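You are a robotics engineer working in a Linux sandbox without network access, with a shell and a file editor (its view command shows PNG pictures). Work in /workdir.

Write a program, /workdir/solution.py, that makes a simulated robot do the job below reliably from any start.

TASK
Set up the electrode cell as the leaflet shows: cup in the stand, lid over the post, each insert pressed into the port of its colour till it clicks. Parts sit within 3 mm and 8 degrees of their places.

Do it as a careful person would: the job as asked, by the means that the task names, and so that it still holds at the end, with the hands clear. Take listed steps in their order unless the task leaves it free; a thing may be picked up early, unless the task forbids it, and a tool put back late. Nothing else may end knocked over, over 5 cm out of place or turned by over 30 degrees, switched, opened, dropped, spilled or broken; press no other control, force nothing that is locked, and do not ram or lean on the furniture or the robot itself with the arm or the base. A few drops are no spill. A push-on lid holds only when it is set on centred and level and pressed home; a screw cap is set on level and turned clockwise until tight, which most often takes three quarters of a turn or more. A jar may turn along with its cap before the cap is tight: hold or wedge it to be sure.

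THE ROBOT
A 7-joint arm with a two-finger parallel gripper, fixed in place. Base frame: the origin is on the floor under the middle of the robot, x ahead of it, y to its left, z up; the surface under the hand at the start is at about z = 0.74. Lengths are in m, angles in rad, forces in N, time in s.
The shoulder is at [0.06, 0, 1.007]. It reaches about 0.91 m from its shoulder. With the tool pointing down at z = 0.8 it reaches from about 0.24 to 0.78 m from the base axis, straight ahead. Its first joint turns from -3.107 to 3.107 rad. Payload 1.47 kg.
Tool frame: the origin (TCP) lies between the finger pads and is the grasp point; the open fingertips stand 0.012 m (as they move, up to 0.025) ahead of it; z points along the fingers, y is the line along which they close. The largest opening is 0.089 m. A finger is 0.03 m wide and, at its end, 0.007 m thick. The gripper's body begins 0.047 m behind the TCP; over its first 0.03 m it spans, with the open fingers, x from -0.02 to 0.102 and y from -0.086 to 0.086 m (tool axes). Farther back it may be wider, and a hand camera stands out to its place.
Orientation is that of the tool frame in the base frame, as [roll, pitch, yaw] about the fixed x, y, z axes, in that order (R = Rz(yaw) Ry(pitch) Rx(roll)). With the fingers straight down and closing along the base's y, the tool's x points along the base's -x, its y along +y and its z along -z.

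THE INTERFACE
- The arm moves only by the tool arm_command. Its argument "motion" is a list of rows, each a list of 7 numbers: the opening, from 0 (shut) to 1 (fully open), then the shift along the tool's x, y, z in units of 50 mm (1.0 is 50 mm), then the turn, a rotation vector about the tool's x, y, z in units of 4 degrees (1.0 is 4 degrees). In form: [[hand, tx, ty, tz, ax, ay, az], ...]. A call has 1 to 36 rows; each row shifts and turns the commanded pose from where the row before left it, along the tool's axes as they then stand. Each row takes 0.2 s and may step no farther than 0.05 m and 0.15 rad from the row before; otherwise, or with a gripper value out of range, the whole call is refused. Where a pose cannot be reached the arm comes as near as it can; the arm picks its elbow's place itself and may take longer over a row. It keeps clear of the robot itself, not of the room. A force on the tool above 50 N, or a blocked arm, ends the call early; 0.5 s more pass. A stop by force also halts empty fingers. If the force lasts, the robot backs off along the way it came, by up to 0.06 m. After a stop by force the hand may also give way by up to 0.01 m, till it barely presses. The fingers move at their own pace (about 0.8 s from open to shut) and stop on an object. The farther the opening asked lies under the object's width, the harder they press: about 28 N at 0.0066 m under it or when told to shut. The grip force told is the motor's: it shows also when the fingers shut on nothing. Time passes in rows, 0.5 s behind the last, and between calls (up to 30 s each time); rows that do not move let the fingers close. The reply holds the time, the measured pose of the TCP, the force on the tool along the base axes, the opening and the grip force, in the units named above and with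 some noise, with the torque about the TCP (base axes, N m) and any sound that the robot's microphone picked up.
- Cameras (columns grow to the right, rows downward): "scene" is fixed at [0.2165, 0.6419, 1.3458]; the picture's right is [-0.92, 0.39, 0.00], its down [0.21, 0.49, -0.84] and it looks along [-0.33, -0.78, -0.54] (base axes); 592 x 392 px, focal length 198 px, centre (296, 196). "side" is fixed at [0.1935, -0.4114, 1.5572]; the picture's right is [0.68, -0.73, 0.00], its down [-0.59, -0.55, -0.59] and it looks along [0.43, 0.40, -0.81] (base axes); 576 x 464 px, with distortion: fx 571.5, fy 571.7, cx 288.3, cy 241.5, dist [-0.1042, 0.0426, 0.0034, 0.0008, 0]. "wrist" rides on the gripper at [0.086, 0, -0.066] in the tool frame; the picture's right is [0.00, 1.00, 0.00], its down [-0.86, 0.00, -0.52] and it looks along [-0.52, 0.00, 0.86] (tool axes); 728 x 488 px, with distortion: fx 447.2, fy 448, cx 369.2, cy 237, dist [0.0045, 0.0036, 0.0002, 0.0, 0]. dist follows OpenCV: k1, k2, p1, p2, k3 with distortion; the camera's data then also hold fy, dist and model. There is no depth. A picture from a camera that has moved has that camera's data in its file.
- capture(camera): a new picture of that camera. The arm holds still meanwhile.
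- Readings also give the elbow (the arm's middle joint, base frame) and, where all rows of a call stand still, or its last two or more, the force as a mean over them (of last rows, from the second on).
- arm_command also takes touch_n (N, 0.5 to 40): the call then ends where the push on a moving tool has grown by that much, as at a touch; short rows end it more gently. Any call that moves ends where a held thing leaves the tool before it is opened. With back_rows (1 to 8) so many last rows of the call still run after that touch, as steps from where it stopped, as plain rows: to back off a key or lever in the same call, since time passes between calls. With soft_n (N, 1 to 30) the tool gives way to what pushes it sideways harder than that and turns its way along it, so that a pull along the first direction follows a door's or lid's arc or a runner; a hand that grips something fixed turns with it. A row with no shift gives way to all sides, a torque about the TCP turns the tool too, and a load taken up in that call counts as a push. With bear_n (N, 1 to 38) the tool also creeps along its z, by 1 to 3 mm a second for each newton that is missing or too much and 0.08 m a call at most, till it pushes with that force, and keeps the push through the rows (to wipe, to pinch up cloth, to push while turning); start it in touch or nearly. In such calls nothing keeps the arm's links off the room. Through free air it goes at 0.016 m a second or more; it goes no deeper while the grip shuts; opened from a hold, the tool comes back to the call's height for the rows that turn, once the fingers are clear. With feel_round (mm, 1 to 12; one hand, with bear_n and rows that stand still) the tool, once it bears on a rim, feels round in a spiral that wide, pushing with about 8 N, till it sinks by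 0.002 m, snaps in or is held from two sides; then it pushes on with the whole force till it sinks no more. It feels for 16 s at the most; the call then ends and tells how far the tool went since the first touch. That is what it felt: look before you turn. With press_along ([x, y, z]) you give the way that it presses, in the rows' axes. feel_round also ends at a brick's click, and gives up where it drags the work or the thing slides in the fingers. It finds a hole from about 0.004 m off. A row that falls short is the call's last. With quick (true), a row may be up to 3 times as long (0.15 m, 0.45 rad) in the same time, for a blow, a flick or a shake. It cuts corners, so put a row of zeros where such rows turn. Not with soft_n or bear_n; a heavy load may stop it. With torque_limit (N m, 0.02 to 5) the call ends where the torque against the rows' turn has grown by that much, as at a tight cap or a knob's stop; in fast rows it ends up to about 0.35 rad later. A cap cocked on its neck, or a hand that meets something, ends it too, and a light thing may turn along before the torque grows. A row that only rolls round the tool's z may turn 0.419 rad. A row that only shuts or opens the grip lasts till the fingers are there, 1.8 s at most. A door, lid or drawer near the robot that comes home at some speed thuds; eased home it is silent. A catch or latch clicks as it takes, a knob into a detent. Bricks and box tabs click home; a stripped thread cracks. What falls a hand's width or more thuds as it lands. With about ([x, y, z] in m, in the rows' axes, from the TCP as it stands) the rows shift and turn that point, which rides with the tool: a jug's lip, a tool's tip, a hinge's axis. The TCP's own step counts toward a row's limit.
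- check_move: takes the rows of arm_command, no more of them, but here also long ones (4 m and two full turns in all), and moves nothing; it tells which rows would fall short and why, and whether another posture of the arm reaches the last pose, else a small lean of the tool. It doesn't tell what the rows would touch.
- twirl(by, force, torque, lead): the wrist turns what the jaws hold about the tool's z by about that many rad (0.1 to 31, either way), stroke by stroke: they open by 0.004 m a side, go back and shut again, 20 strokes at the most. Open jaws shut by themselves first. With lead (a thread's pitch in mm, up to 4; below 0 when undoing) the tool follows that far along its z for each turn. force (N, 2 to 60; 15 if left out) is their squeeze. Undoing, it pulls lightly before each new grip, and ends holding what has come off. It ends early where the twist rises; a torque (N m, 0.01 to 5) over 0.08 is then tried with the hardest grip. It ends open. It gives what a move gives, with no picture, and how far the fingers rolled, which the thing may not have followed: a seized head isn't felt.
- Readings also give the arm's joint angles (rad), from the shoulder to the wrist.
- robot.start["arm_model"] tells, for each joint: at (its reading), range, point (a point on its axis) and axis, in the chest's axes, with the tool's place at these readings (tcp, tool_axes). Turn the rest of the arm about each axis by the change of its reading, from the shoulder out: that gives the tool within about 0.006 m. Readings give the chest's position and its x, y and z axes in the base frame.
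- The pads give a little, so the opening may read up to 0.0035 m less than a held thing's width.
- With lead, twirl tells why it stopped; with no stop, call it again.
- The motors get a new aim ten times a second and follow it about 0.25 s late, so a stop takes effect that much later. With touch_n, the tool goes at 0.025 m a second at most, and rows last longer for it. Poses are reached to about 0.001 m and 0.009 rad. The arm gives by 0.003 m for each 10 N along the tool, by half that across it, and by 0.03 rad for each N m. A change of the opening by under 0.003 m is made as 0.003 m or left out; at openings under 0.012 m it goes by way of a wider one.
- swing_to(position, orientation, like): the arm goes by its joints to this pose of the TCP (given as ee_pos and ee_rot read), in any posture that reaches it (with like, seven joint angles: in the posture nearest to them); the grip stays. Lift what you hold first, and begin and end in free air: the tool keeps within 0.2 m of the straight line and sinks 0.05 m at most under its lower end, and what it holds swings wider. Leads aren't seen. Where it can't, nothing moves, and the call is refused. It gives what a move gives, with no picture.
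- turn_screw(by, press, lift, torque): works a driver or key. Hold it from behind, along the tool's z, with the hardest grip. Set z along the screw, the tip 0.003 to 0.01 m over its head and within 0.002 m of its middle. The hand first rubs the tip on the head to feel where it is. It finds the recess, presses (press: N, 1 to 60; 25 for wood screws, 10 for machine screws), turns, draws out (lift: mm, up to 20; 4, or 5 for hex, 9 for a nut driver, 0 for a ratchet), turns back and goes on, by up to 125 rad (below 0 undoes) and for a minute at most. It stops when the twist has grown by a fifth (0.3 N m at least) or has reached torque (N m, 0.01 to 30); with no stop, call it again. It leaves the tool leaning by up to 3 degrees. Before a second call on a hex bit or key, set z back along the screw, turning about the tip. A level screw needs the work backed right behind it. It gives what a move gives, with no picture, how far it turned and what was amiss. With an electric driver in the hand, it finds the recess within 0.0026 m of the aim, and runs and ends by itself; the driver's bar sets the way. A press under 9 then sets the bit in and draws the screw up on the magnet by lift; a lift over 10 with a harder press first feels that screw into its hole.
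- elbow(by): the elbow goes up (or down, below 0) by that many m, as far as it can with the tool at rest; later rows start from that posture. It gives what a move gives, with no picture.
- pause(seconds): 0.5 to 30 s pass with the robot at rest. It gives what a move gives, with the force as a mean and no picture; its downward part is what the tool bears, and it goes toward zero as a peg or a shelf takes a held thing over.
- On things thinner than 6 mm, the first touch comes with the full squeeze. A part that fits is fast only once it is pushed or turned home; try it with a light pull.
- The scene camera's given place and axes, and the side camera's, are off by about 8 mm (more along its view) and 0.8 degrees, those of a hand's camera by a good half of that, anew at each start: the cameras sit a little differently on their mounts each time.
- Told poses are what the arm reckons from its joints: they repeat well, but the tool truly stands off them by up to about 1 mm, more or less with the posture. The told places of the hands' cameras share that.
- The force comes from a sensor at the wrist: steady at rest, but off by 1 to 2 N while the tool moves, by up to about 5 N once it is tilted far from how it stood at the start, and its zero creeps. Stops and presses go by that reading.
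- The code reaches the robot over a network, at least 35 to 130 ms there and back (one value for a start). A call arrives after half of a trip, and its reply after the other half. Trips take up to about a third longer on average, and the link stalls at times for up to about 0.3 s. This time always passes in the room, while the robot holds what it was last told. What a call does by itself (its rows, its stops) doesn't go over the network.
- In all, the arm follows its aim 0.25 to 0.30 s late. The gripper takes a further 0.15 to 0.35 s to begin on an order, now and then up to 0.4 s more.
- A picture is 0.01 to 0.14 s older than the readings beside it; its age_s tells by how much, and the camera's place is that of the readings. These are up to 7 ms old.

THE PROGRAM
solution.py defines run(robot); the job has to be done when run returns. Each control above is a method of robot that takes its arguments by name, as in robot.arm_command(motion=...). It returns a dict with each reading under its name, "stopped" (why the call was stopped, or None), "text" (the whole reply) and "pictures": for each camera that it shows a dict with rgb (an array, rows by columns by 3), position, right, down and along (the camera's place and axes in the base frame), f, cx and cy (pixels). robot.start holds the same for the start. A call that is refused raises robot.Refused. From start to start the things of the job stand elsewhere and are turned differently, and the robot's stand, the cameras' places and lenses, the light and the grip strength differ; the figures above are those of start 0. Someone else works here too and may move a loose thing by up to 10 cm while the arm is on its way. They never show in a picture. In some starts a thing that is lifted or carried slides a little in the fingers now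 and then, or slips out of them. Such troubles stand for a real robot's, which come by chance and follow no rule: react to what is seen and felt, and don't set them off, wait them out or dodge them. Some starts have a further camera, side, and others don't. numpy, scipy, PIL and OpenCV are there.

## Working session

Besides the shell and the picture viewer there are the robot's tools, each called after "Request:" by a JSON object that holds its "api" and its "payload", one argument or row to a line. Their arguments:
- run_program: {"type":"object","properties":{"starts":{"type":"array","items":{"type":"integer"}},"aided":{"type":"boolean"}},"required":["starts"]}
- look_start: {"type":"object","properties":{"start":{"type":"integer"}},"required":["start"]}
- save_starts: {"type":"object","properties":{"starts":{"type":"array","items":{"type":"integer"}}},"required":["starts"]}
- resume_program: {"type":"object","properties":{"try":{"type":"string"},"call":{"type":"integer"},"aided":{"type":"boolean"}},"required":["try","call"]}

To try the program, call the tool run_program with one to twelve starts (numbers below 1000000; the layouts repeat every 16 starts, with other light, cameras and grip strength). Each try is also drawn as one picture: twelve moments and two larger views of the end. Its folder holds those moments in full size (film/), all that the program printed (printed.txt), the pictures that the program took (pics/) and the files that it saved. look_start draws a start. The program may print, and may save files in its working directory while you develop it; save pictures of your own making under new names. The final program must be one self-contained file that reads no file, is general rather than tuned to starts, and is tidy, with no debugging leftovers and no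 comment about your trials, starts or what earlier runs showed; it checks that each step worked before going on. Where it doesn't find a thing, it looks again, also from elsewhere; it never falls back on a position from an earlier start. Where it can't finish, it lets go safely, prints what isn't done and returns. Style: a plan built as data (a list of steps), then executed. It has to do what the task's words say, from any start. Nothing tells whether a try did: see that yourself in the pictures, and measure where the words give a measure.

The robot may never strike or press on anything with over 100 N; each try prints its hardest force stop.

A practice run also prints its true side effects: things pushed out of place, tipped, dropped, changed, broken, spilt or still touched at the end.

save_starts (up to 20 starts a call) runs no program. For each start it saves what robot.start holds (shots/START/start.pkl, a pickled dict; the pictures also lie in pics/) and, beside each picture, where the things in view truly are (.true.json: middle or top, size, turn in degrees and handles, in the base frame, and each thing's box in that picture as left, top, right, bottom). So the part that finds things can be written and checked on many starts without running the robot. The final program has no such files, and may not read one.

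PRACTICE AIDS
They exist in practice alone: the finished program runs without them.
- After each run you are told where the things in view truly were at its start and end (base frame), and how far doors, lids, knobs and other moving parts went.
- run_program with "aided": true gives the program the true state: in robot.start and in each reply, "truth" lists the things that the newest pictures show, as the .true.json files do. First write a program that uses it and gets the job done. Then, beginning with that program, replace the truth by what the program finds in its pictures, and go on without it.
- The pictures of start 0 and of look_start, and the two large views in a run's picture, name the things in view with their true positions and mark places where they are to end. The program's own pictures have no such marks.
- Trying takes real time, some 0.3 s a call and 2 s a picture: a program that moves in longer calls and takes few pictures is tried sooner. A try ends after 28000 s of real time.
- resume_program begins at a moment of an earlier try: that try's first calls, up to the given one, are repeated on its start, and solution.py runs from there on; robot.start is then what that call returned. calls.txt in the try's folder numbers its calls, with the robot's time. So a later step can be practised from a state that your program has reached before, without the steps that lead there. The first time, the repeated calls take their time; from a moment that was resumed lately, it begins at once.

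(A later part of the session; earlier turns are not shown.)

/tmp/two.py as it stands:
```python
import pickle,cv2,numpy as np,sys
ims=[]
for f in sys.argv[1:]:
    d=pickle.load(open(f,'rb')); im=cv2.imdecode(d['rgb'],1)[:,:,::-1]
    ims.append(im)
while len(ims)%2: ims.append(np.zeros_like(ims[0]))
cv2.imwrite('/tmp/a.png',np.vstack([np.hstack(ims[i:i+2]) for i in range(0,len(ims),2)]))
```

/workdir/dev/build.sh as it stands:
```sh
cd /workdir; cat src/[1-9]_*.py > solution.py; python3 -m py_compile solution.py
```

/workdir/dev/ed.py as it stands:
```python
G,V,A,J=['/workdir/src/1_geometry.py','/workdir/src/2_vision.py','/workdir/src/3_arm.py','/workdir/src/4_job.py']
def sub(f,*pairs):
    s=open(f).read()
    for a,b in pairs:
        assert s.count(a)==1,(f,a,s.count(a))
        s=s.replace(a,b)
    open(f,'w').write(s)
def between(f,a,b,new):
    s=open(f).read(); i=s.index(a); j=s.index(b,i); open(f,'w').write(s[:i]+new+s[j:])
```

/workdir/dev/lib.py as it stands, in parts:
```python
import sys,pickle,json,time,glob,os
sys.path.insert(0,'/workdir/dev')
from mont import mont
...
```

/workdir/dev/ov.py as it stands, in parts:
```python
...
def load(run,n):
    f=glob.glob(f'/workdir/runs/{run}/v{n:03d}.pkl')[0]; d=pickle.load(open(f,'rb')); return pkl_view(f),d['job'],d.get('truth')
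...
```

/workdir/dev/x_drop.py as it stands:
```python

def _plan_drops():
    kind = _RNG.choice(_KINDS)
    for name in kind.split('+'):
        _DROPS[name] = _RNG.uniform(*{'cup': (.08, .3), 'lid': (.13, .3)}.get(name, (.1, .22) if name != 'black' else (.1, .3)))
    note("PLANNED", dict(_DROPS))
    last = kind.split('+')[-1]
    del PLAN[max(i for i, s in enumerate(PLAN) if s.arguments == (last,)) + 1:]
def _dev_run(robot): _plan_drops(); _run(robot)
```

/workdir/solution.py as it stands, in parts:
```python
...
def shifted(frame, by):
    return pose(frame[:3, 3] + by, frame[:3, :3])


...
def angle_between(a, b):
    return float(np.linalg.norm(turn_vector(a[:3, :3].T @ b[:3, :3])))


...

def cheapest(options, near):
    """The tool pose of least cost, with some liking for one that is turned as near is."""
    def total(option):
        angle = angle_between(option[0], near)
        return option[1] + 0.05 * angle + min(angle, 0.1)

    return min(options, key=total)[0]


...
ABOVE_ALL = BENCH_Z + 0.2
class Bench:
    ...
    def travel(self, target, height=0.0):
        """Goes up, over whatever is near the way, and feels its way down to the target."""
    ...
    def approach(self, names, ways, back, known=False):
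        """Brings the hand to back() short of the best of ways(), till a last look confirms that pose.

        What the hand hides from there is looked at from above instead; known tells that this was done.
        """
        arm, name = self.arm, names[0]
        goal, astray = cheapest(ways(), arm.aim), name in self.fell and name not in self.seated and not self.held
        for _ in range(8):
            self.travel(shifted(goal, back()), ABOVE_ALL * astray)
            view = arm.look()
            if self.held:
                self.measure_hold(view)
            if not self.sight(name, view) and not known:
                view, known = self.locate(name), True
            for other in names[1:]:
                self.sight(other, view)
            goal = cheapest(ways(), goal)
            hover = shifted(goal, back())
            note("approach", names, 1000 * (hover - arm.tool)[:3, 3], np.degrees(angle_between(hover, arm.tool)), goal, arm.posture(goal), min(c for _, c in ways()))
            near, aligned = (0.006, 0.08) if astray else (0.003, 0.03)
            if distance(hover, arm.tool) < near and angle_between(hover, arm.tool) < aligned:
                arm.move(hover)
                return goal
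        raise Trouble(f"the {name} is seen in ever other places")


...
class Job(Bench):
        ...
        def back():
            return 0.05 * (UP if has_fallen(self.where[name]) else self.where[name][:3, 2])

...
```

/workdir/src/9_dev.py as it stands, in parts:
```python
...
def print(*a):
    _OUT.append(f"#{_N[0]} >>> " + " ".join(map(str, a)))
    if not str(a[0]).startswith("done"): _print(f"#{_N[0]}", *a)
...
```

Request:
{"api": "run_program", "payload": {
  "starts": [301,317,304,305,312,310,302,315],
  "aided": true
}}

```text
start 301: the program ran to its end; ended at 778 s after 319 calls; force stops 0; side effects: none; picture: runs/028_start301/film.png
truly, at the start (base frame, m): cell stand middle [0.531, 0.015, 0.797], turned -108.0 degrees; glass cell cup middle [0.623, 0.297, 0.78], turned 116.0 degrees; cell lid middle [0.557, 0.197, 0.757], turned 28.0 degrees; port stopper middle [0.567, -0.327, 0.816], turned -73.0 degrees; gas inlet tube middle [0.556, -0.292, 0.803], turned -73.0 degrees; counter electrode middle [0.545, -0.258, 0.812], turned -73.0 degrees; reference electrode middle [0.535, -0.224, 0.819], turned -73.0 degrees; working electrode middle [0.524, -0.189, 0.827], turned -73.0 degrees; electrode holder middle [0.545, -0.258, 0.778], turned -73.0 degrees; cell leaflet middle [0.789, -0.003, 0.873], turned -82.0 degrees
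truly, at the end (base frame, m): cell stand middle [0.531, 0.015, 0.797], turned -108.0 degrees; glass cell cup middle [0.526, 0.016, 0.797], turned 114.0 degrees; cell lid middle [0.538, 0.012, 0.834], turned -108.0 degrees; port stopper middle [0.511, 0.021, 0.844], turned 154.0 degrees; gas inlet tube middle [0.556, -0.292, 0.803], turned -73.0 degrees; counter electrode middle [0.546, -0.258, 0.812], turned -73.0 degrees; reference electrode middle [0.535, -0.224, 0.819], turned -73.0 degrees; working electrode middle [0.524, -0.189, 0.827], turned -73.0 degrees; cell parts board middle [0.535, 0.217, 0.744], turned -100.0 degrees; cell leaflet middle [0.798, -0.003, 0.873], turned -84.0 degrees; electrode holder middle [0.546, -0.258, 0.778], turned -73.0 degrees
#113 black insert in its port: practice drop
#153 black insert in its port: the black is seen in ever other places
#186 black insert in its port: the black is seen in ever other places
#222 black insert in its port: the black is seen in ever other places

start 317: the program ran to its end; ended at 369 s after 185 calls; force stops 0; side effects: none; picture: runs/028_start317/film.png
truly, at the start (base frame, m): cell stand middle [0.531, 0.015, 0.797], turned -108.0 degrees; glass cell cup middle [0.623, 0.297, 0.78], turned 116.0 degrees; cell lid middle [0.557, 0.197, 0.757], turned 28.0 degrees; port stopper middle [0.567, -0.327, 0.816], turned -73.0 degrees; gas inlet tube middle [0.556, -0.292, 0.803], turned -73.0 degrees; counter electrode middle [0.545, -0.258, 0.812], turned -73.0 degrees; reference electrode middle [0.535, -0.224, 0.819], turned -73.0 degrees; working electrode middle [0.524, -0.189, 0.827], turned -73.0 degrees; electrode holder middle [0.545, -0.258, 0.778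], turned -73.0 degrees; cell parts board middle [0.535, 0.217, 0.744], turned -100.0 degrees
truly, at the end (base frame, m): cell stand middle [0.531, 0.015, 0.797], turned -108.0 degrees; glass cell cup middle [0.526, 0.015, 0.797], turned 118.0 degrees; cell lid middle [0.538, 0.011, 0.834], turned -106.0 degrees; port stopper middle [0.511, 0.019, 0.844], turned 170.0 degrees; gas inlet tube middle [0.556, -0.292, 0.803], turned -73.0 degrees; counter electrode middle [0.545, -0.258, 0.812], turned -73.0 degrees; reference electrode middle [0.535, -0.224, 0.819], turned -73.0 degrees; working electrode middle [0.524, -0.189, 0.827], turned -73.0 degrees; cell parts board middle [0.535, 0.217, 0.744], turned -100.0 degrees; cell leaflet middle [0.796, -0.003, 0.873], turned -83.0 degrees; electrode holder middle [0.545, -0.258, 0.778], turned -73.0 degrees
#100 black insert in its port: practice drop

start 304: the program ran to its end; ended at 534 s after 245 calls; force stops 0; side effects: none; picture: runs/028_start304/film.png
truly, at the start (base frame, m): cell stand middle [0.562, -0.027, 0.797], turned 176.0 degrees; glass cell cup middle [0.573, 0.269, 0.783], turned 103.0 degrees; cell lid middle [0.598, 0.128, 0.757], turned -105.0 degrees; port stopper middle [0.583, -0.34, 0.816], turned -98.0 degrees; gas inlet tube middle [0.588, -0.304, 0.803], turned -98.0 degrees; counter electrode middle [0.593, -0.269, 0.812], turned -98.0 degrees; reference electrode middle [0.598, -0.233, 0.819], turned -98.0 degrees; working electrode middle [0.602, -0.197, 0.827], turned -98.0 degrees; electrode holder middle [0.593, -0.269, 0.778], turned -98.0 degrees
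truly, at the end (base frame, m): cell stand middle [0.562, -0.027, 0.797], turned 176.0 degrees; glass cell cup middle [0.562, -0.022, 0.797], turned 164.0 degrees; cell lid middle [0.561, -0.035, 0.834], turned 176.0 degrees; port stopper middle [0.705, 0.099, 0.746], turned -11.0 degrees; gas inlet tube middle [0.588, -0.304, 0.803], turned -98.0 degrees; counter electrode middle [0.593, -0.269, 0.812], turned -98.0 degrees; reference electrode middle [0.598, -0.233, 0.819], turned -98.0 degrees; working electrode middle [0.602, -0.197, 0.827], turned -98.0 degrees; cell leaflet middle [0.81, 0.03, 0.873], turned -90.0 degrees; cell parts board middle [0.61, 0.219, 0.744], turned -79.0 degrees; electrode holder middle [0.593, -0.269, 0.778], turned -98.0 degrees
#102 black insert in its port: practice drop
#118 black insert in its port: the hand met something on its way to the black
#133 black insert in its port: the hand met something on its way to the black
#156 black insert in its port: the hand met something on its way to the black
#164 black insert in its port: the hand met something on its way to the black
#173 black insert in its port: the hand met something on its way to the black
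#206 black insert in its port: the hand met something on its way to the black
#221 black insert in its port: the hand met something on its way to the black
#236 black insert in its port: the hand met something on its way to the black
#244 black insert in its port: the hand met something on its way to the black
#244 not done: black insert in its port; black insert clicked home

start 305: the program ran to its end; ended at 547 s after 272 calls; force stops 0; side effects: none; picture: runs/028_start305/film.png
truly, at the start (base frame, m): cell stand middle [0.611, 0.097, 0.797], turned -114.0 degrees; glass cell cup middle [0.516, 0.414, 0.781], turned -31.0 degrees; cell lid middle [0.521, 0.249, 0.757], turned -29.0 degrees; port stopper middle [0.579, -0.233, 0.816], turned -96.0 degrees; gas inlet tube middle [0.583, -0.197, 0.803], turned -96.0 degrees; counter electrode middle [0.587, -0.162, 0.812], turned -96.0 degrees; reference electrode middle [0.591, -0.126, 0.819], turned -96.0 degrees; working electrode middle [0.595, -0.09, 0.827], turned -96.0 degrees; cell parts board middle [0.544, 0.31, 0.744], turned -73.0 degrees; electrode holder middle [0.587, -0.162, 0.778], turned -96.0 degrees; cell leaflet middle [0.816, 0.146, 0.873], turned -89.0 degrees
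truly, at the end (base frame, m): cell stand middle [0.611, 0.097, 0.797], turned -114.0 degrees; glass cell cup middle [0.606, 0.098, 0.797], turned -46.0 degrees; cell lid middle [0.617, 0.093, 0.834], turned -112.0 degrees; port stopper middle [0.591, 0.104, 0.844], turned 127.0 degrees; gas inlet tube middle [0.583, -0.197, 0.803], turned -96.0 degrees; counter electrode middle [0.587, -0.162, 0.812], turned -96.0 degrees; reference electrode middle [0.591, -0.126, 0.819], turned -96.0 degrees; working electrode middle [0.595, -0.09, 0.827], turned -96.0 degrees; cell leaflet middle [0.819, 0.146, 0.873], turned -90.0 degrees; cell parts board middle [0.544, 0.31, 0.744], turned -73.0 degrees; electrode holder middle [0.587, -0.162, 0.778], turned -96.0 degrees
#108 black insert in its port: practice drop
#121 black insert in its port: the hand met something on its way to the black
#133 black insert in its port: the fingers did not close on the black
#157 black insert in its port: the hand met something on its way to the black
#172 black insert in its port: the hand met something on its way to the black

start 312: the program ran to its end; ended at 816 s after 386 calls; force stops 0; side effects: none; picture: runs/028_start312/film.png
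truly, at the start (base frame, m): cell stand middle [0.561, -0.007, 0.797], turned 115.0 degrees; glass cell cup middle [0.536, 0.253, 0.78], turned 65.0 degrees; cell lid middle [0.649, 0.245, 0.757], turned -31.0 degrees; port stopper middle [0.583, -0.296, 0.816], turned -89.0 degrees; gas inlet tube middle [0.583, -0.26, 0.803], turned -89.0 degrees; counter electrode middle [0.582, -0.224, 0.812], turned -89.0 degrees; reference electrode middle [0.582, -0.188, 0.819], turned -89.0 degrees; working electrode middle [0.582, -0.152, 0.827], turned -89.0 degrees; cell parts board middle [0.61, 0.21, 0.744], turned -90.0 degrees
truly, at the end (base frame, m): cell stand middle [0.561, -0.007, 0.797], turned 115.0 degrees; glass cell cup middle [0.565, -0.005, 0.797], turned 69.0 degrees; cell lid middle [0.553, -0.01, 0.834], turned 116.0 degrees; port stopper middle [0.342, 0.314, 0.756], turned 30.0 degrees; gas inlet tube middle [0.583, -0.26, 0.803], turned -90.0 degrees; counter electrode middle [0.582, -0.224, 0.812], turned -90.0 degrees; reference electrode middle [0.582, -0.188, 0.819], turned -90.0 degrees; working electrode middle [0.582, -0.152, 0.827], turned -90.0 degrees; cell parts board middle [0.61, 0.21, 0.744], turned -90.0 degrees
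#105 black insert in its port: practice drop
#215 black insert in its port: the fingers did not close on the black
#236 black insert in its port: the fingers did not close on the black
#257 black insert in its port: the fingers did not close on the black
#279 black insert in its port: the fingers did not close on the black
#300 black insert in its port: the fingers did not close on the black
#321 black insert in its port: the fingers did not close on the black
#342 black insert in its port: the fingers did not close on the black
#363 black insert in its port: the fingers did not close on the black
#385 black insert in its port: the fingers did not close on the black
#385 not done: black insert in its port; black insert clicked home

start 310: the program ran to its end; ended at 330 s after 179 calls; force stops 0; side effects: none; picture: runs/028_start310/film.png
truly, at the start (base frame, m): cell stand middle [0.616, 0.096, 0.797], turned -156.0 degrees; glass cell cup middle [0.621, 0.368, 0.783], turned 9.0 degrees; cell lid middle [0.61, 0.249, 0.757], turned -93.0 degrees; port stopper middle [0.651, -0.232, 0.816], turned -98.0 degrees; gas inlet tube middle [0.656, -0.196, 0.803], turned -98.0 degrees; counter electrode middle [0.661, -0.161, 0.812], turned -98.0 degrees; reference electrode middle [0.666, -0.125, 0.819], turned -98.0 degrees; working electrode middle [0.672, -0.09, 0.827], turned -98.0 degrees; cell parts board middle [0.612, 0.291, 0.744], turned -93.0 degrees
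truly, at the end (base frame, m): cell stand middle [0.616, 0.096, 0.797], turned -156.0 degrees; glass cell cup middle [0.614, 0.101, 0.797], turned -51.0 degrees; cell lid middle [0.619, 0.089, 0.834], turned -155.0 degrees; port stopper middle [0.608, 0.115, 0.844], turned -62.0 degrees; gas inlet tube middle [0.656, -0.196, 0.803], turned -98.0 degrees; counter electrode middle [0.661, -0.161, 0.812], turned -98.0 degrees; reference electrode middle [0.667, -0.125, 0.819], turned -98.0 degrees; working electrode middle [0.672, -0.09, 0.827], turned -98.0 degrees; cell parts board middle [0.612, 0.291, 0.744], turned -93.0 degrees; cell leaflet middle [0.839, 0.207, 0.873], turned -95.0 degrees; electrode holder middle [0.662, -0.161, 0.778], turned -98.0 degrees
#102 black insert in its port: practice drop

start 302: the program ran to its end; ended at 352 s after 184 calls; force stops 0; side effects: none; picture: runs/028_start302/film.png
truly, at the start (base frame, m): cell stand middle [0.691, 0.036, 0.797], turned -144.0 degrees; glass cell cup middle [0.779, 0.202, 0.781], turned -5.0 degrees; cell lid middle [0.646, 0.194, 0.755], turned -171.0 degrees; port stopper middle [0.699, -0.259, 0.816], turned -105.0 degrees; gas inlet tube middle [0.708, -0.224, 0.803], turned -105.0 degrees; counter electrode middle [0.718, -0.189, 0.812], turned -105.0 degrees; reference electrode middle [0.727, -0.155, 0.819], turned -105.0 degrees; working electrode middle [0.737, -0.12, 0.827], turned -105.0 degrees
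truly, at the end (base frame, m): cell stand middle [0.691, 0.036, 0.797], turned -144.0 degrees; glass cell cup middle [0.687, 0.039, 0.797], turned -36.0 degrees; cell lid middle [0.694, 0.029, 0.834], turned -143.0 degrees; port stopper middle [0.677, 0.052, 0.844], turned 136.0 degrees; gas inlet tube middle [0.708, -0.224, 0.803], turned -105.0 degrees; counter electrode middle [0.718, -0.189, 0.812], turned -105.0 degrees; reference electrode middle [0.727, -0.155, 0.819], turned -105.0 degrees; working electrode middle [0.737, -0.12, 0.827], turned -105.0 degrees; cell parts board middle [0.716, 0.24, 0.744], turned -96.0 degrees; electrode holder middle [0.718, -0.189, 0.778], turned -105.0 degrees; cell leaflet middle [0.962, 0.109, 0.873], turned -92.0 degrees
#107 black insert in its port: practice drop

start 315: the program ran to its end; ended at 319 s after 177 calls; force stops 0; side effects: none; picture: runs/028_start315/film.png
truly, at the start (base frame, m): cell stand middle [0.641, 0.092, 0.797], turned -156.0 degrees; glass cell cup middle [0.59, 0.411, 0.783], turned -99.0 degrees; cell lid middle [0.537, 0.296, 0.753], turned 83.0 degrees; port stopper middle [0.598, -0.213, 0.816], turned -92.0 degrees; gas inlet tube middle [0.599, -0.177, 0.803], turned -92.0 degrees; counter electrode middle [0.6, -0.141, 0.812], turned -92.0 degrees; reference electrode middle [0.602, -0.105, 0.819], turned -92.0 degrees; working electrode middle [0.603, -0.069, 0.827], turned -92.0 degrees; cell parts board middle [0.608, 0.332, 0.744], turned -87.0 degrees
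truly, at the end (base frame, m): cell stand middle [0.641, 0.092, 0.797], turned -156.0 degrees; glass cell cup middle [0.638, 0.096, 0.797], turned -159.0 degrees; cell lid middle [0.643, 0.085, 0.834], turned -154.0 degrees; port stopper middle [0.631, 0.11, 0.844], turned 66.0 degrees; gas inlet tube middle [0.599, -0.177, 0.803], turned -92.0 degrees; counter electrode middle [0.6, -0.141, 0.812], turned -92.0 degrees; reference electrode middle [0.602, -0.105, 0.819], turned -92.0 degrees; working electrode middle [0.603, -0.069, 0.827], turned -92.0 degrees; cell leaflet middle [0.85, 0.119, 0.873], turned -95.0 degrees; cell parts board middle [0.608, 0.332, 0.744], turned -87.0 degrees; electrode holder middle [0.6, -0.141, 0.778], turned -92.0 degrees
#103 black insert in its port: practice drop
```

```bash
cd /workdir && cp old/solution_021.py solution.py; awk '/DROP/{f=1} f' runs/028_start301/notes.txt | grep -v '^  \.' | cut -c1-190 | head -30; echo; awk '/DROP/{f=1} f' runs/028_start312/notes.txt | grep -v '^  \.' | cut -c1-190 | head -64
```

```text
#113 DROP (0.69 0.10 0.79)
#113 >>> black insert in its port: practice drop
#115 search black None
#119 search black [663.3 66.7 749.0] h174.4 z[-0.995 0.098] s1.00/93
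#124 track black [665.3 65.5 743.5] h174.0 z[-0.994 0.104] s0.95/93 [665.3 65.5 743.5] h174.1 z[-0.994 0.104] s0.95/93
#124 approach ['black'] (0.39 -4.88 -6.54) 178.125 [652.0 66.9 766.9] h174.0 z[0.272 -0.028] (0.19 0.43 0.33) 3.520
#128 track black [663.2 66.4 743.1] h174.4 z[-0.995 0.098] s0.61/94 [661.5 66.6 743.7] h174.3 z[-0.995 0.099] s0.94/94
#128 approach ['black'] (0.95 3.80 -1.33) 178.424 [654.0 70.3 765.1] h-5.6 z[-0.024 -0.148] (0.11 -2.74 0.81) 4.203
#133 track black [662.7 66.1 744.1] h174.4 z[-0.995 0.098] s0.69/94 [664.4 65.9 743.9] h174.0 z[-0.994 0.104] s0.99/94
#133 approach ['black'] (0.80 -1.22 1.16) 5.264 [655.3 69.0 766.6] h-6.1 z[0.061 -0.113] (0.14 -2.74 0.72) 3.001
#135 track black [664.5 65.6 744.0] h174.2 z[-0.994 0.101] s0.98/94 [664.5 65.6 744.0] h174.2 z[-0.994 0.101] s0.98/94
#135 approach ['black'] (-3.36 -1.95 0.15) 179.492 [651.5 67.0 767.5] h174.2 z[0.257 -0.026] (0.19 0.40 0.35) 2.690
#139 track black [662.7 66.7 743.0] h174.1 z[-0.994 0.103] s0.61/94 [661.6 66.8 743.6] h174.1 z[-0.994 0.103] s0.97/94
#139 approach ['black'] (-0.80 5.15 0.61) 178.478 [650.5 72.1 768.4] h-6.9 z[0.164 -0.227] (0.15 -2.45 0.63) 4.010
#144 track black [662.5 65.6 742.9] h174.3 z[-0.995 0.099] s0.64/92 [665.5 65.4 743.0] h174.1 z[-0.994 0.103] s0.96/93
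#144 approach ['black'] (1.36 -5.76 -1.89) 178.094 [652.2 66.7 766.3] h174.1 z[0.273 -0.028] (0.19 0.43 0.33) 4.074
#148 track black [662.8 66.4 742.4] h174.3 z[-0.995 0.100] s0.59/94 [661.6 66.5 743.3] h174.3 z[-0.995 0.099] s0.73/94
#148 search black [661.1 66.6 743.5] h174.3 z[-0.995 0.100] s0.93/94
#148 approach ['black'] (-0.31 4.28 -1.50) 178.707 [653.1 70.4 764.7] h-5.9 z[-0.001 -0.150] (0.12 -2.72 0.79) 4.599
#153 track black [662.3 66.1 744.1] h174.4 z[-0.995 0.097] s0.65/94 [664.3 65.9 743.8] h174.1 z[-0.994 0.103] s0.98/94
#153 approach ['black'] (2.77 -1.26 2.13) 4.712 [655.0 68.9 766.3] h-6.1 z[0.071 -0.114] (0.14 -2.73 0.70) 3.480
#153 >>> black insert in its port: the black is seen in ever other places
#156 track black [664.9 65.8 743.4] h174.3 z[-0.994 0.100] s0.98/94 [664.8 65.9 743.4] h174.2 z[-0.994 0.100] s0.98/94
#156 approach ['black'] (-3.54 -1.74 0.63) 179.310 [651.8 67.2 766.8] h174.3 z[0.264 -0.026] (0.19 0.40 0.34) 3.418
#160 track black [662.9 66.6 742.6] h174.2 z[-0.994 0.102] s0.60/94 [661.4 66.8 743.6] h174.1 z[-0.995 0.102] s0.95/94
#160 approach ['black'] (-0.93 5.11 1.97) 178.437 [650.2 72.1 768.3] h-7.0 z[0.171 -0.228] (0.16 -2.43 0.62) 4.205
#164 track black [663.5 65.6 743.0] h174.2 z[-0.995 0.102] s0.67/93 [665.5 65.4 743.1] h174.2 z[-0.995 0.102] s0.95/93
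#164 approach ['black'] (3.05 -5.02 -2.80) 178.321 [652.2 66.8 766.4] h174.2 z[0.275 -0.028] (0.19 0.43 0.32) 3.975
#168 track black [663.3 66.5 742.8] h174.1 z[-0.994 0.102] s0.59/94 [661.6 66.7 743.8] h174.1 z[-0.995 0.102] s0.97/94
#168 approach ['black'] (0.74 3.69 -1.63) 178.861 [654.0 70.5 765.2] h-5.8 z[-0.021 -0.148] (0.12 -2.74 0.81) 4.034

#105 DROP (0.74 0.16 0.79)
#105 >>> black insert in its port: practice drop
#107 search black None
#111 search black None
#114 search black None
#117 search black None
#120 search black [809.5 311.3 748.7] h72.7 z[0.298 0.955] s0.94/94
#124 track black [809.5 311.3 748.7] h72.7 z[0.298 0.955] s0.00/94 [809.5 311.3 748.7] h72.7 z[0.298 0.955] s0.00/94
#124 search black None
#129 track black [809.5 311.3 748.7] h72.7 z[0.298 0.955] s0.00/94 [809.5 311.3 748.7] h72.7 z[0.298 0.955] s0.00/94
#129 search black None
#132 track black [809.5 311.3 748.7] h72.7 z[0.298 0.955] s0.00/94 [809.5 311.3 748.7] h72.7 z[0.298 0.955] s0.00/94
#132 search black [703.1 150.7 747.1] h-81.0 z[0.157 -0.987] s0.98/94
#132 approach ['black'] (13.99 -250.91 -201.98) 175.317 [699.7 145.4 771.4] h99.9 z[0.233 -0.140] (0.11 1.98 0.63) 1.695
#136 track black [702.2 150.1 745.8] h-84.5 z[0.096 -0.995] s0.18/92 [703.6 150.7 745.9] h-72.5 z[0.302 -0.953] s0.23/93
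#136 search black None
#136 approach ['black'] (0.29 0.29 -0.68) 0.436 [699.7 145.4 771.4] h99.9 z[0.233 -0.140] (0.11 1.98 0.63) 1.695
#139 floor black True 0.439 (0.10 0.60 0.10)
#142 load black 0.230
#146 set down black (0.18 0.83 1.36) (0.30 2.03 0.51)
#154 track black [345.6 309.6 743.8] h-40.8 z[0.757 -0.653] s0.22/93 [340.7 311.3 746.6] h-62.8 z[0.457 -0.889] s0.26/94
#154 search black None
#159 track black [344.4 308.1 747.8] h-41.6 z[0.748 -0.664] s0.21/94 [344.4 308.0 747.8] h-44.5 z[0.714 -0.701] s0.24/94
#159 search black None
#162 track black [346.5 307.1 747.5] h-50.9 z[0.631 -0.776] s0.38/94 [344.5 307.0 748.7] h-59.0 z[0.516 -0.857] s0.59/94
#162 search black None
#165 track black [348.5 308.4 747.7] h-35.8 z[0.811 -0.586] s0.30/92 [347.5 308.0 748.2] h-28.3 z[0.881 -0.474] s0.29/95
#165 search black None
#168 track black [345.2 309.8 747.4] h-45.4 z[0.702 -0.712] s0.39/94 [345.2 309.9 747.4] h-45.1 z[0.706 -0.708] s0.39/94
#168 search black None
#171 track black [347.4 310.2 748.5] h-41.5 z[0.748 -0.663] s0.25/93 [340.0 307.0 747.0] h-79.5 z[0.182 -0.983] s0.38/94
#171 search black None
#175 track black [347.9 310.8 748.5] h-28.8 z[0.876 -0.482] s0.29/94 [347.3 311.8 747.7] h-24.9 z[0.907 -0.421] s0.35/94
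#175 search black [334.4 315.0 743.3] h-177.2 z[-0.998 -0.048] s0.86/94
#175 approach ['black'] (-254.65 6.49 -244.30) 42.577 [328.8 314.7 764.7] h-177.2 z[-0.123 -0.006] (0.29 0.64 0.51) 2.151
#178 track black [332.2 315.1 745.0] h177.8 z[-0.999 0.039] s0.42/93 [340.2 314.9 755.8] h-179.9 z[-1.000 -0.002] s0.56/94
#178 search black None
#178 approach ['black'] (0.25 0.19 -0.40) 0.143 [328.8 314.7 764.7] h-177.2 z[-0.123 -0.006] (0.29 0.64 0.51) 2.151
#181 floor black True 3.188 (0.40 0.20 0.90)
#184 load black -0.050
#188 set down black (0.52 0.36 0.026) (0.30 -1.23 0.50)
#197 track black [345.6 309.0 744.1] h-43.6 z[0.724 -0.690] s0.14/93 [343.0 309.2 748.0] h-64.0 z[0.438 -0.899] s0.28/94
#197 search black None
#202 track black [342.2 307.7 746.6] h-61.4 z[0.478 -0.878] s0.16/94 [347.9 306.4 746.7] h-44.5 z[0.713 -0.701] s0.20/94
#202 search black None
#205 track black [343.9 310.2 745.1] h-58.3 z[0.526 -0.851] s0.76/94 [344.0 310.2 745.0] h-58.7 z[0.520 -0.854] s0.77/94
#205 search black [344.0 310.2 745.0] h-58.7 z[0.520 -0.854] s0.77/94
#205 approach ['black'] (76.20 -126.68 -219.24) 179.241 [353.9 293.9 764.5] h121.3 z[-0.002 0.005] (0.31 1.80 0.47) 0
#208 track black [343.0 311.3 745.3] h-56.7 z[0.550 -0.835] s0.10/93 [342.0 309.7 747.2] h-78.5 z[0.199 -0.980] s0.28/94
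#208 search black None
#208 approach ['black'] (0.50 -0.78 -0.94) 0.302 [353.9 293.9 764.5] h121.3 z[-0.002 0.005] (0.31 1.80 0.47) 0
#211 floor black True 1.932 (0.10 0.40 0.30)
#215 >>> black insert in its port: the fingers did not close on the black
#218 track black [343.2 309.2 748.0] h-68.3 z[0.370 -0.929] s0.15/93 [341.1 310.6 749.0] h-82.6 z[0.129 -0.992] s0.27/93
#218 search black None
#223 track black [341.8 310.4 747.0] h-63.0 z[0.454 -0.891] s0.15/94 [345.4 305.6 747.0] h-53.9 z[0.590 -0.808] s0.24/94
#223 search black None
#226 track black [343.6 311.0 745.7] h-58.5 z[0.523 -0.852] s0.77/94 [343.6 311.0 745.7] h-58.4 z[0.525 -0.851] s0.77/94
#226 search black [343.6 311.0 745.7] h-58.5 z[0.523 -0.852] s0.77/94
#226 approach ['black'] (77.93 -126.22 -219.14) 179.502 [353.6 294.7 765.1] h121.5 z[-0.004 0.009] (0.31 1.78 0.47) 0
#229 track black [342.7 310.4 746.2] h-63.8 z[0.442 -0.897] s0.12/94 [343.7 312.6 745.8] h-38.4 z[0.784 -0.621] s0.24/93
#229 search black None
#229 approach ['black'] (0.13 0.48 -0.74) 0.177 [353.6 294.7 765.1] h121.5 z[-0.004 0.009] (0.31 1.78 0.47) 0
#232 floor black True 1.189 (0.10 0.50 0.50)
```

```bash
cd /workdir && python3 /tmp/two.py runs/028_start312/v120.pkl runs/028_start312/v124.pkl runs/028_start312/v136.pkl runs/028_start312/v162.pkl; python3 - <<'E'
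import pickle,cv2
im=cv2.imread('/tmp/a.png'); cv2.imwrite('/tmp/a.png',cv2.resize(im,None,fx=.8,fy=.8,interpolation=cv2.INTER_AREA))
for n in (107,120,124,132,136,154,162):
    d=pickle.load(open(f'runs/028_start312/v{n}.pkl','rb')); print(n,[(t['name'][-7:],t['centre'],t['tilt'],t['yaw']) for t in d['truth'] if 'stopper' in t['name'] or 'leaf' in t['name']])
E
sed -n '/^#120/,/^#124/p' runs/028_start312/notes.txt | cut -c1-200
```

```text
107 [('stopper', [0.702, 0.159, 0.756], 0, -146.0), ('leaflet', [0.832, 0.057, 0.873], 0, -91.0)]
120 [('stopper', [0.702, 0.159, 0.756], 0, -146.0), ('leaflet', [0.832, 0.057, 0.873], 0, -91.0)]
124 [('stopper', [0.702, 0.159, 0.756], 0, -146.0), ('leaflet', [0.832, 0.057, 0.873], 0, -91.0)]
132 [('stopper', [0.702, 0.159, 0.756], 0, -146.0), ('leaflet', [0.832, 0.057, 0.873], 0, -91.0)]
136 [('stopper', [0.702, 0.159, 0.756], 0, -146.0), ('leaflet', [0.832, 0.057, 0.873], 0, -91.0)]
154 [('stopper', [0.339, 0.315, 0.756], 0, -108.0)]
162 [('stopper', [0.339, 0.315, 0.756], 0, -108.0)]
#120 search black [809.5 311.3 748.7] h72.7 z[0.298 0.955] s0.94/94
  .121 t225.3 arm_c 3  p[0.7359, 0.0322, 1.0353] F[0.11, 0.6, -0.56] w0.03 g0.0 j7 0.937 
  .122 t228.1 arm_c 10  p[0.8042, 0.311, 0.9699] F[0.49, 0.98, -0.48] w0.03 g0.0 j7 0.866 
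  .123 t235.1 arm_c 32 ['touch_n=8'] p[0.8068, 0.3117, 0.8214] F[0.34, 0.55, -0.49] w0.03 g0.1 j7 0.89 
#124 track black [809.5 311.3 748.7] h72.7 z[0.298 0.955] s0.00/94 [809.5 311.3 748.7] h72.7 z[0.298 0.955] s0.00/94
```

View /tmp/a.png

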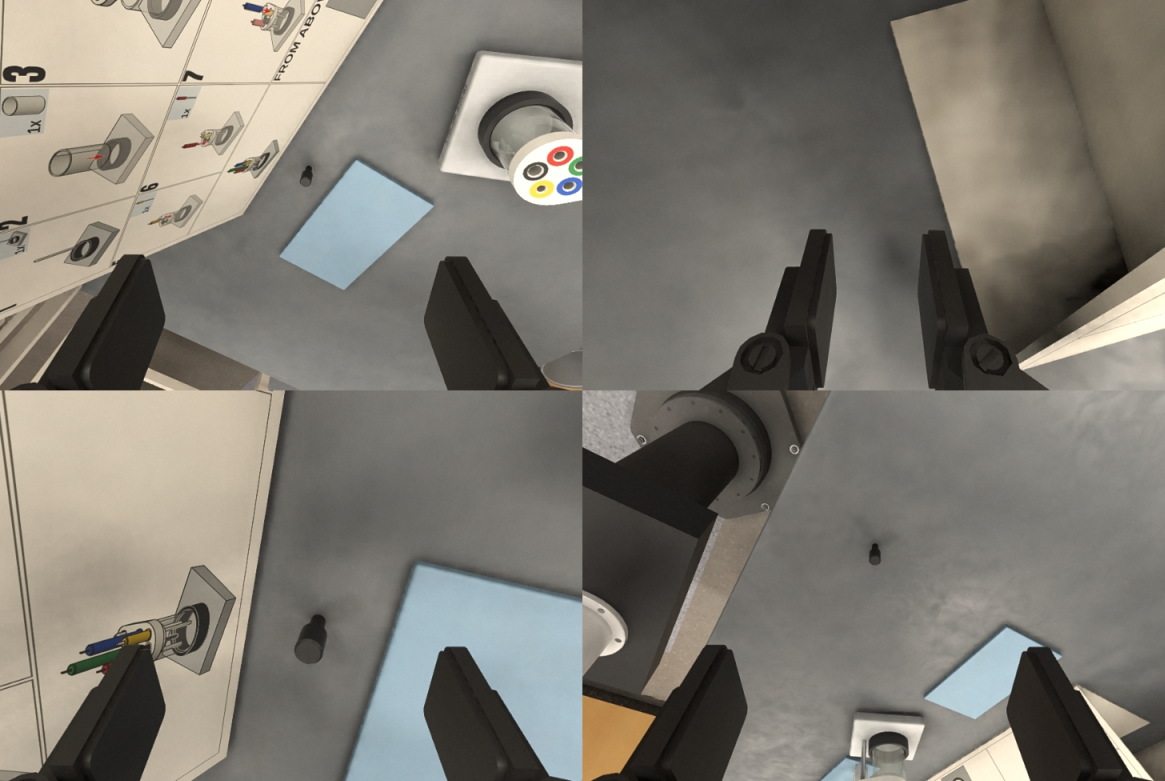

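```bash
cd /workdir && awk '/DROP/{f=1} f' runs/028_start304/notes.txt | grep -v '^  \.' | grep -v "track" | cut -c1-170 | head -44; ls runs/028_start304/v*.pkl | tail -22 | tr '\n' ' '; python3 /tmp/two.py $(ls runs/028_start304/v*.pkl | awk -F/ '$3>"v104"' | sed -n '1p;2p;3p;5p'); python3 - <<'E'
import cv2
im=cv2.imread('/tmp/a.png'); cv2.imwrite('/tmp/a.png',cv2.resize(im,None,fx=.8,fy=.8,interpolation=cv2.INTER_AREA))
E
```

```text
#102 DROP (0.71 0.13 0.79)
#102 >>> black insert in its port: practice drop
#104 search black None
#108 search black [704.8 99.6 753.9] h-100.2 z[-0.177 -0.984] s0.88/94
#113 approach ['black'] (-1.26 -0.28 -6.29) 2.221 [697.5 87.7 772.0] h-103.6 z[0.253 0.198] (0.14 -1.65 0.46) 1.295
#115 approach ['black'] (0.47 -0.046 -0.84) 0.550 [697.6 87.5 771.0] h-103.8 z[0.256 0.210] (0.14 -1.68 0.45) 2.147
#117 floor black True 18.112 (-0.30 0.50 -0.30)
#118 >>> black insert in its port: the hand met something on its way to the black
#124 approach ['black'] (0.013 18.32 -10.80) 91.065 [697.0 105.2 760.1] h-11.7 z[0.002 0.022] (0.08 -2.80 0.88) 5.950
#129 search black [707.8 99.4 741.4] h-101.0 z[-0.191 -0.981] s0.70/88
#129 approach ['black'] (1.84 -4.02 0.40) 0.911 [698.9 100.9 760.6] h-11.0 z[0.001 0.013] (0.08 -2.81 0.89) 5.458
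#132 floor black True 23.625 (-0.70 0.20 0.30)
#133 >>> black insert in its port: the hand met something on its way to the black
#139 search black None
#144 approach ['black'] (32.28 -4.49 -232.59) 112.645 [698.0 88.0 770.8] h77.0 z[0.248 0.178] (0.14 1.54 0.46) 2.052
#147 approach ['black'] (5.31 15.63 -8.21) 96.113 [703.7 103.9 763.6] h168.4 z[0.554 -0.102] (0.13 -0.89 0.33) 8.231
#152 search black None
#152 approach ['black'] (0.31 -0.17 0.49) 0.215 [703.7 103.9 763.6] h168.4 z[0.554 -0.102] (0.13 -0.89 0.33) 8.231
#155 floor black True 33.803 (-0.70 0.90 0.20)
#156 >>> black insert in its port: the hand met something on its way to the black
#161 approach ['black'] (-0.91 0.55 -0.82) 0.970 [699.5 93.0 763.0] h76.7 z[0.251 0.193] (0.14 1.51 0.45) 10.054
#163 floor black True 26.861 (-0.30 0.80 0.10)
#164 >>> black insert in its port: the hand met something on its way to the black
#170 approach ['black'] (-1.32 -2.81 0.52) 0.230 [700.4 97.9 763.1] h79.5 z[0.168 -0.216] (0.10 2.30 0.72) 12.321
#172 floor black True 32.430 (-0.70 0.60 0.40)
#173 >>> black insert in its port: the hand met something on its way to the black
#180 search black None
#185 approach ['black'] (36.30 0.62 -235.52) 74.285 [699.7 95.1 767.5] h-101.6 z[0.169 -0.195] (0.11 -0.85 0.71) 8.374
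#189 approach ['black'] (-4.14 2.71 -5.85) 91.649 [695.5 98.4 762.3] h-11.8 z[-0.000 0.009] (0.08 -2.79 0.89) 7.351
#193 search black [703.1 99.6 748.4] h-100.2 z[-0.178 -0.984] s0.73/93
#193 approach ['black'] (0.49 -7.33 8.26) 89.850 [695.8 92.3 770.7] h-100.6 z[0.293 -0.031] (0.15 -1.04 0.40) 4.676
#198 approach ['black'] (11.92 0.92 -8.90) 89.476 [707.6 93.2 761.5] h-10.9 z[0.291 -0.043] (0.13 -2.58 0.42) 12.099
#202 search black None
#202 approach ['black'] (0.52 0.82 -1.10) 0.127 [707.6 93.2 761.5] h-10.9 z[0.291 -0.043] (0.13 -2.58 0.42) 12.099
#205 floor black True 39.832 (-1.30 0.50 0.30)
#206 >>> black insert in its port: the hand met something on its way to the black
#211 approach ['black'] (-2.44 -7.59 0.88) 21.687 [698.0 84.0 765.1] h-102.6 z[0.239 0.134] (0.14 -1.50 0.46) 11.237
#217 approach ['black'] (0.19 1.57 -0.79) 0.185 [698.2 85.8 764.1] h-102.6 z[0.241 0.144] (0.14 -1.52 0.45) 12.314
#219 floor black True 23.133 (-1.10 0.50 0.40)
#221 >>> black insert in its port: the hand met something on its way to the black
#227 approach ['black'] (3.51 0.27 -0.60) 17.528 [706.0 97.9 762.1] h168.4 z[0.291 -0.043] (0.14 0.59 0.42) 12.784
#232 approach ['black'] (-2.07 -0.38 1.62) 2.860 [704.5 97.0 763.4] h167.0 z[0.299 -0.008] (0.14 0.54 0.39) 12.603
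#235 floor black True 32.504 (-0.60 0.10 0.000)
#236 >>> black insert in its port: the hand met something on its way to the black
runs/028_start304/v108.pkl runs/028_start304/v113.pkl runs/028_start304/v115.pkl runs/028_start304/v124.pkl runs/028_start304/v129.pkl runs/028_start304/v139.pkl runs/028_start304/v144.pkl runs/028_start304/v147.pkl runs/028_start304/v152.pkl runs/028_start304/v161.pkl runs/028_start304/v170.pkl runs/028_start304/v180.pkl runs/028_start304/v185.pkl runs/028_start304/v189.pkl runs/028_start304/v193.pkl runs/028_start304/v198.pkl runs/028_start304/v202.pkl runs/028_start304/v211.pkl runs/028_start304/v217.pkl runs/028_start304/v227.pkl runs/028_start304/v232.pkl runs/028_start304/v241.pkl 
```

View /tmp/a.png

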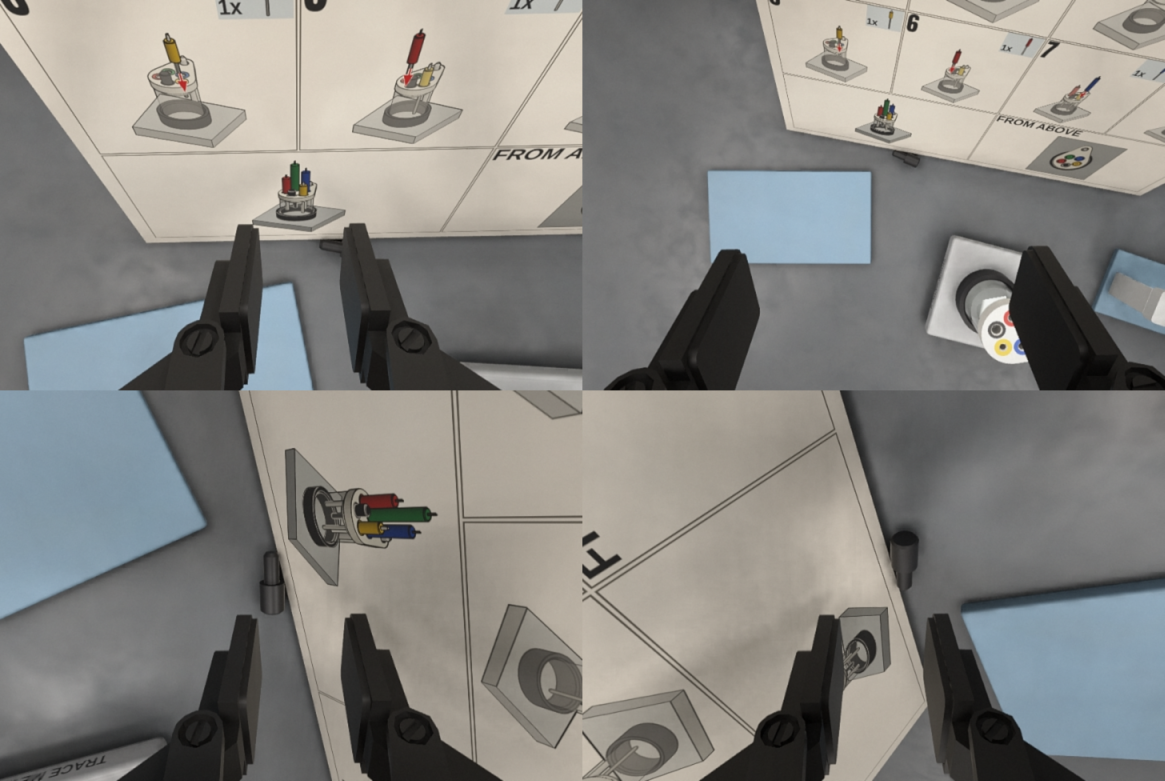

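```bash
cd /workdir && python3 - <<'E'
import sys; sys.path.insert(0,'/workdir/dev')
from ed import *
sub(J,('''def cheapest(options, near):
    """The tool pose of least cost, with some liking for one that is turned as near is."""
    def total(option):
        angle = angle_between(option[0], near)
        return option[1] + 0.05 * angle + min(angle, 0.1)
''','''def cheapest(options, near, liking=0.05):
    """The tool pose of least cost, with a liking for one that is turned as near is."""
    def total(option):
        angle = angle_between(option[0], near)
        return option[1] + liking * angle + min(angle, 0.1)
'''),
('''        for _ in range(8):
            self.travel(shifted(goal, back()), ABOVE_ALL * astray)''','''        for liking in (0.05, 0.05, 0.3, 1, 3, 3, 3, 3):
            self.travel(shifted(goal, back()), ABOVE_ALL * astray)'''),
('goal = cheapest(ways(), goal)\n','goal = cheapest(ways(), goal, liking)\n'))
E
python3 dev/clean.py; sh dev/build.sh; cat dev/x_drop.py >> solution.py; echo "_KINDS=['cup','lid','black','black','yellow','red','blue','green']" >> solution.py
```

```text
unused ['run']
unused local cup_outline {'_eye'}
undefined []
1625 lines
```

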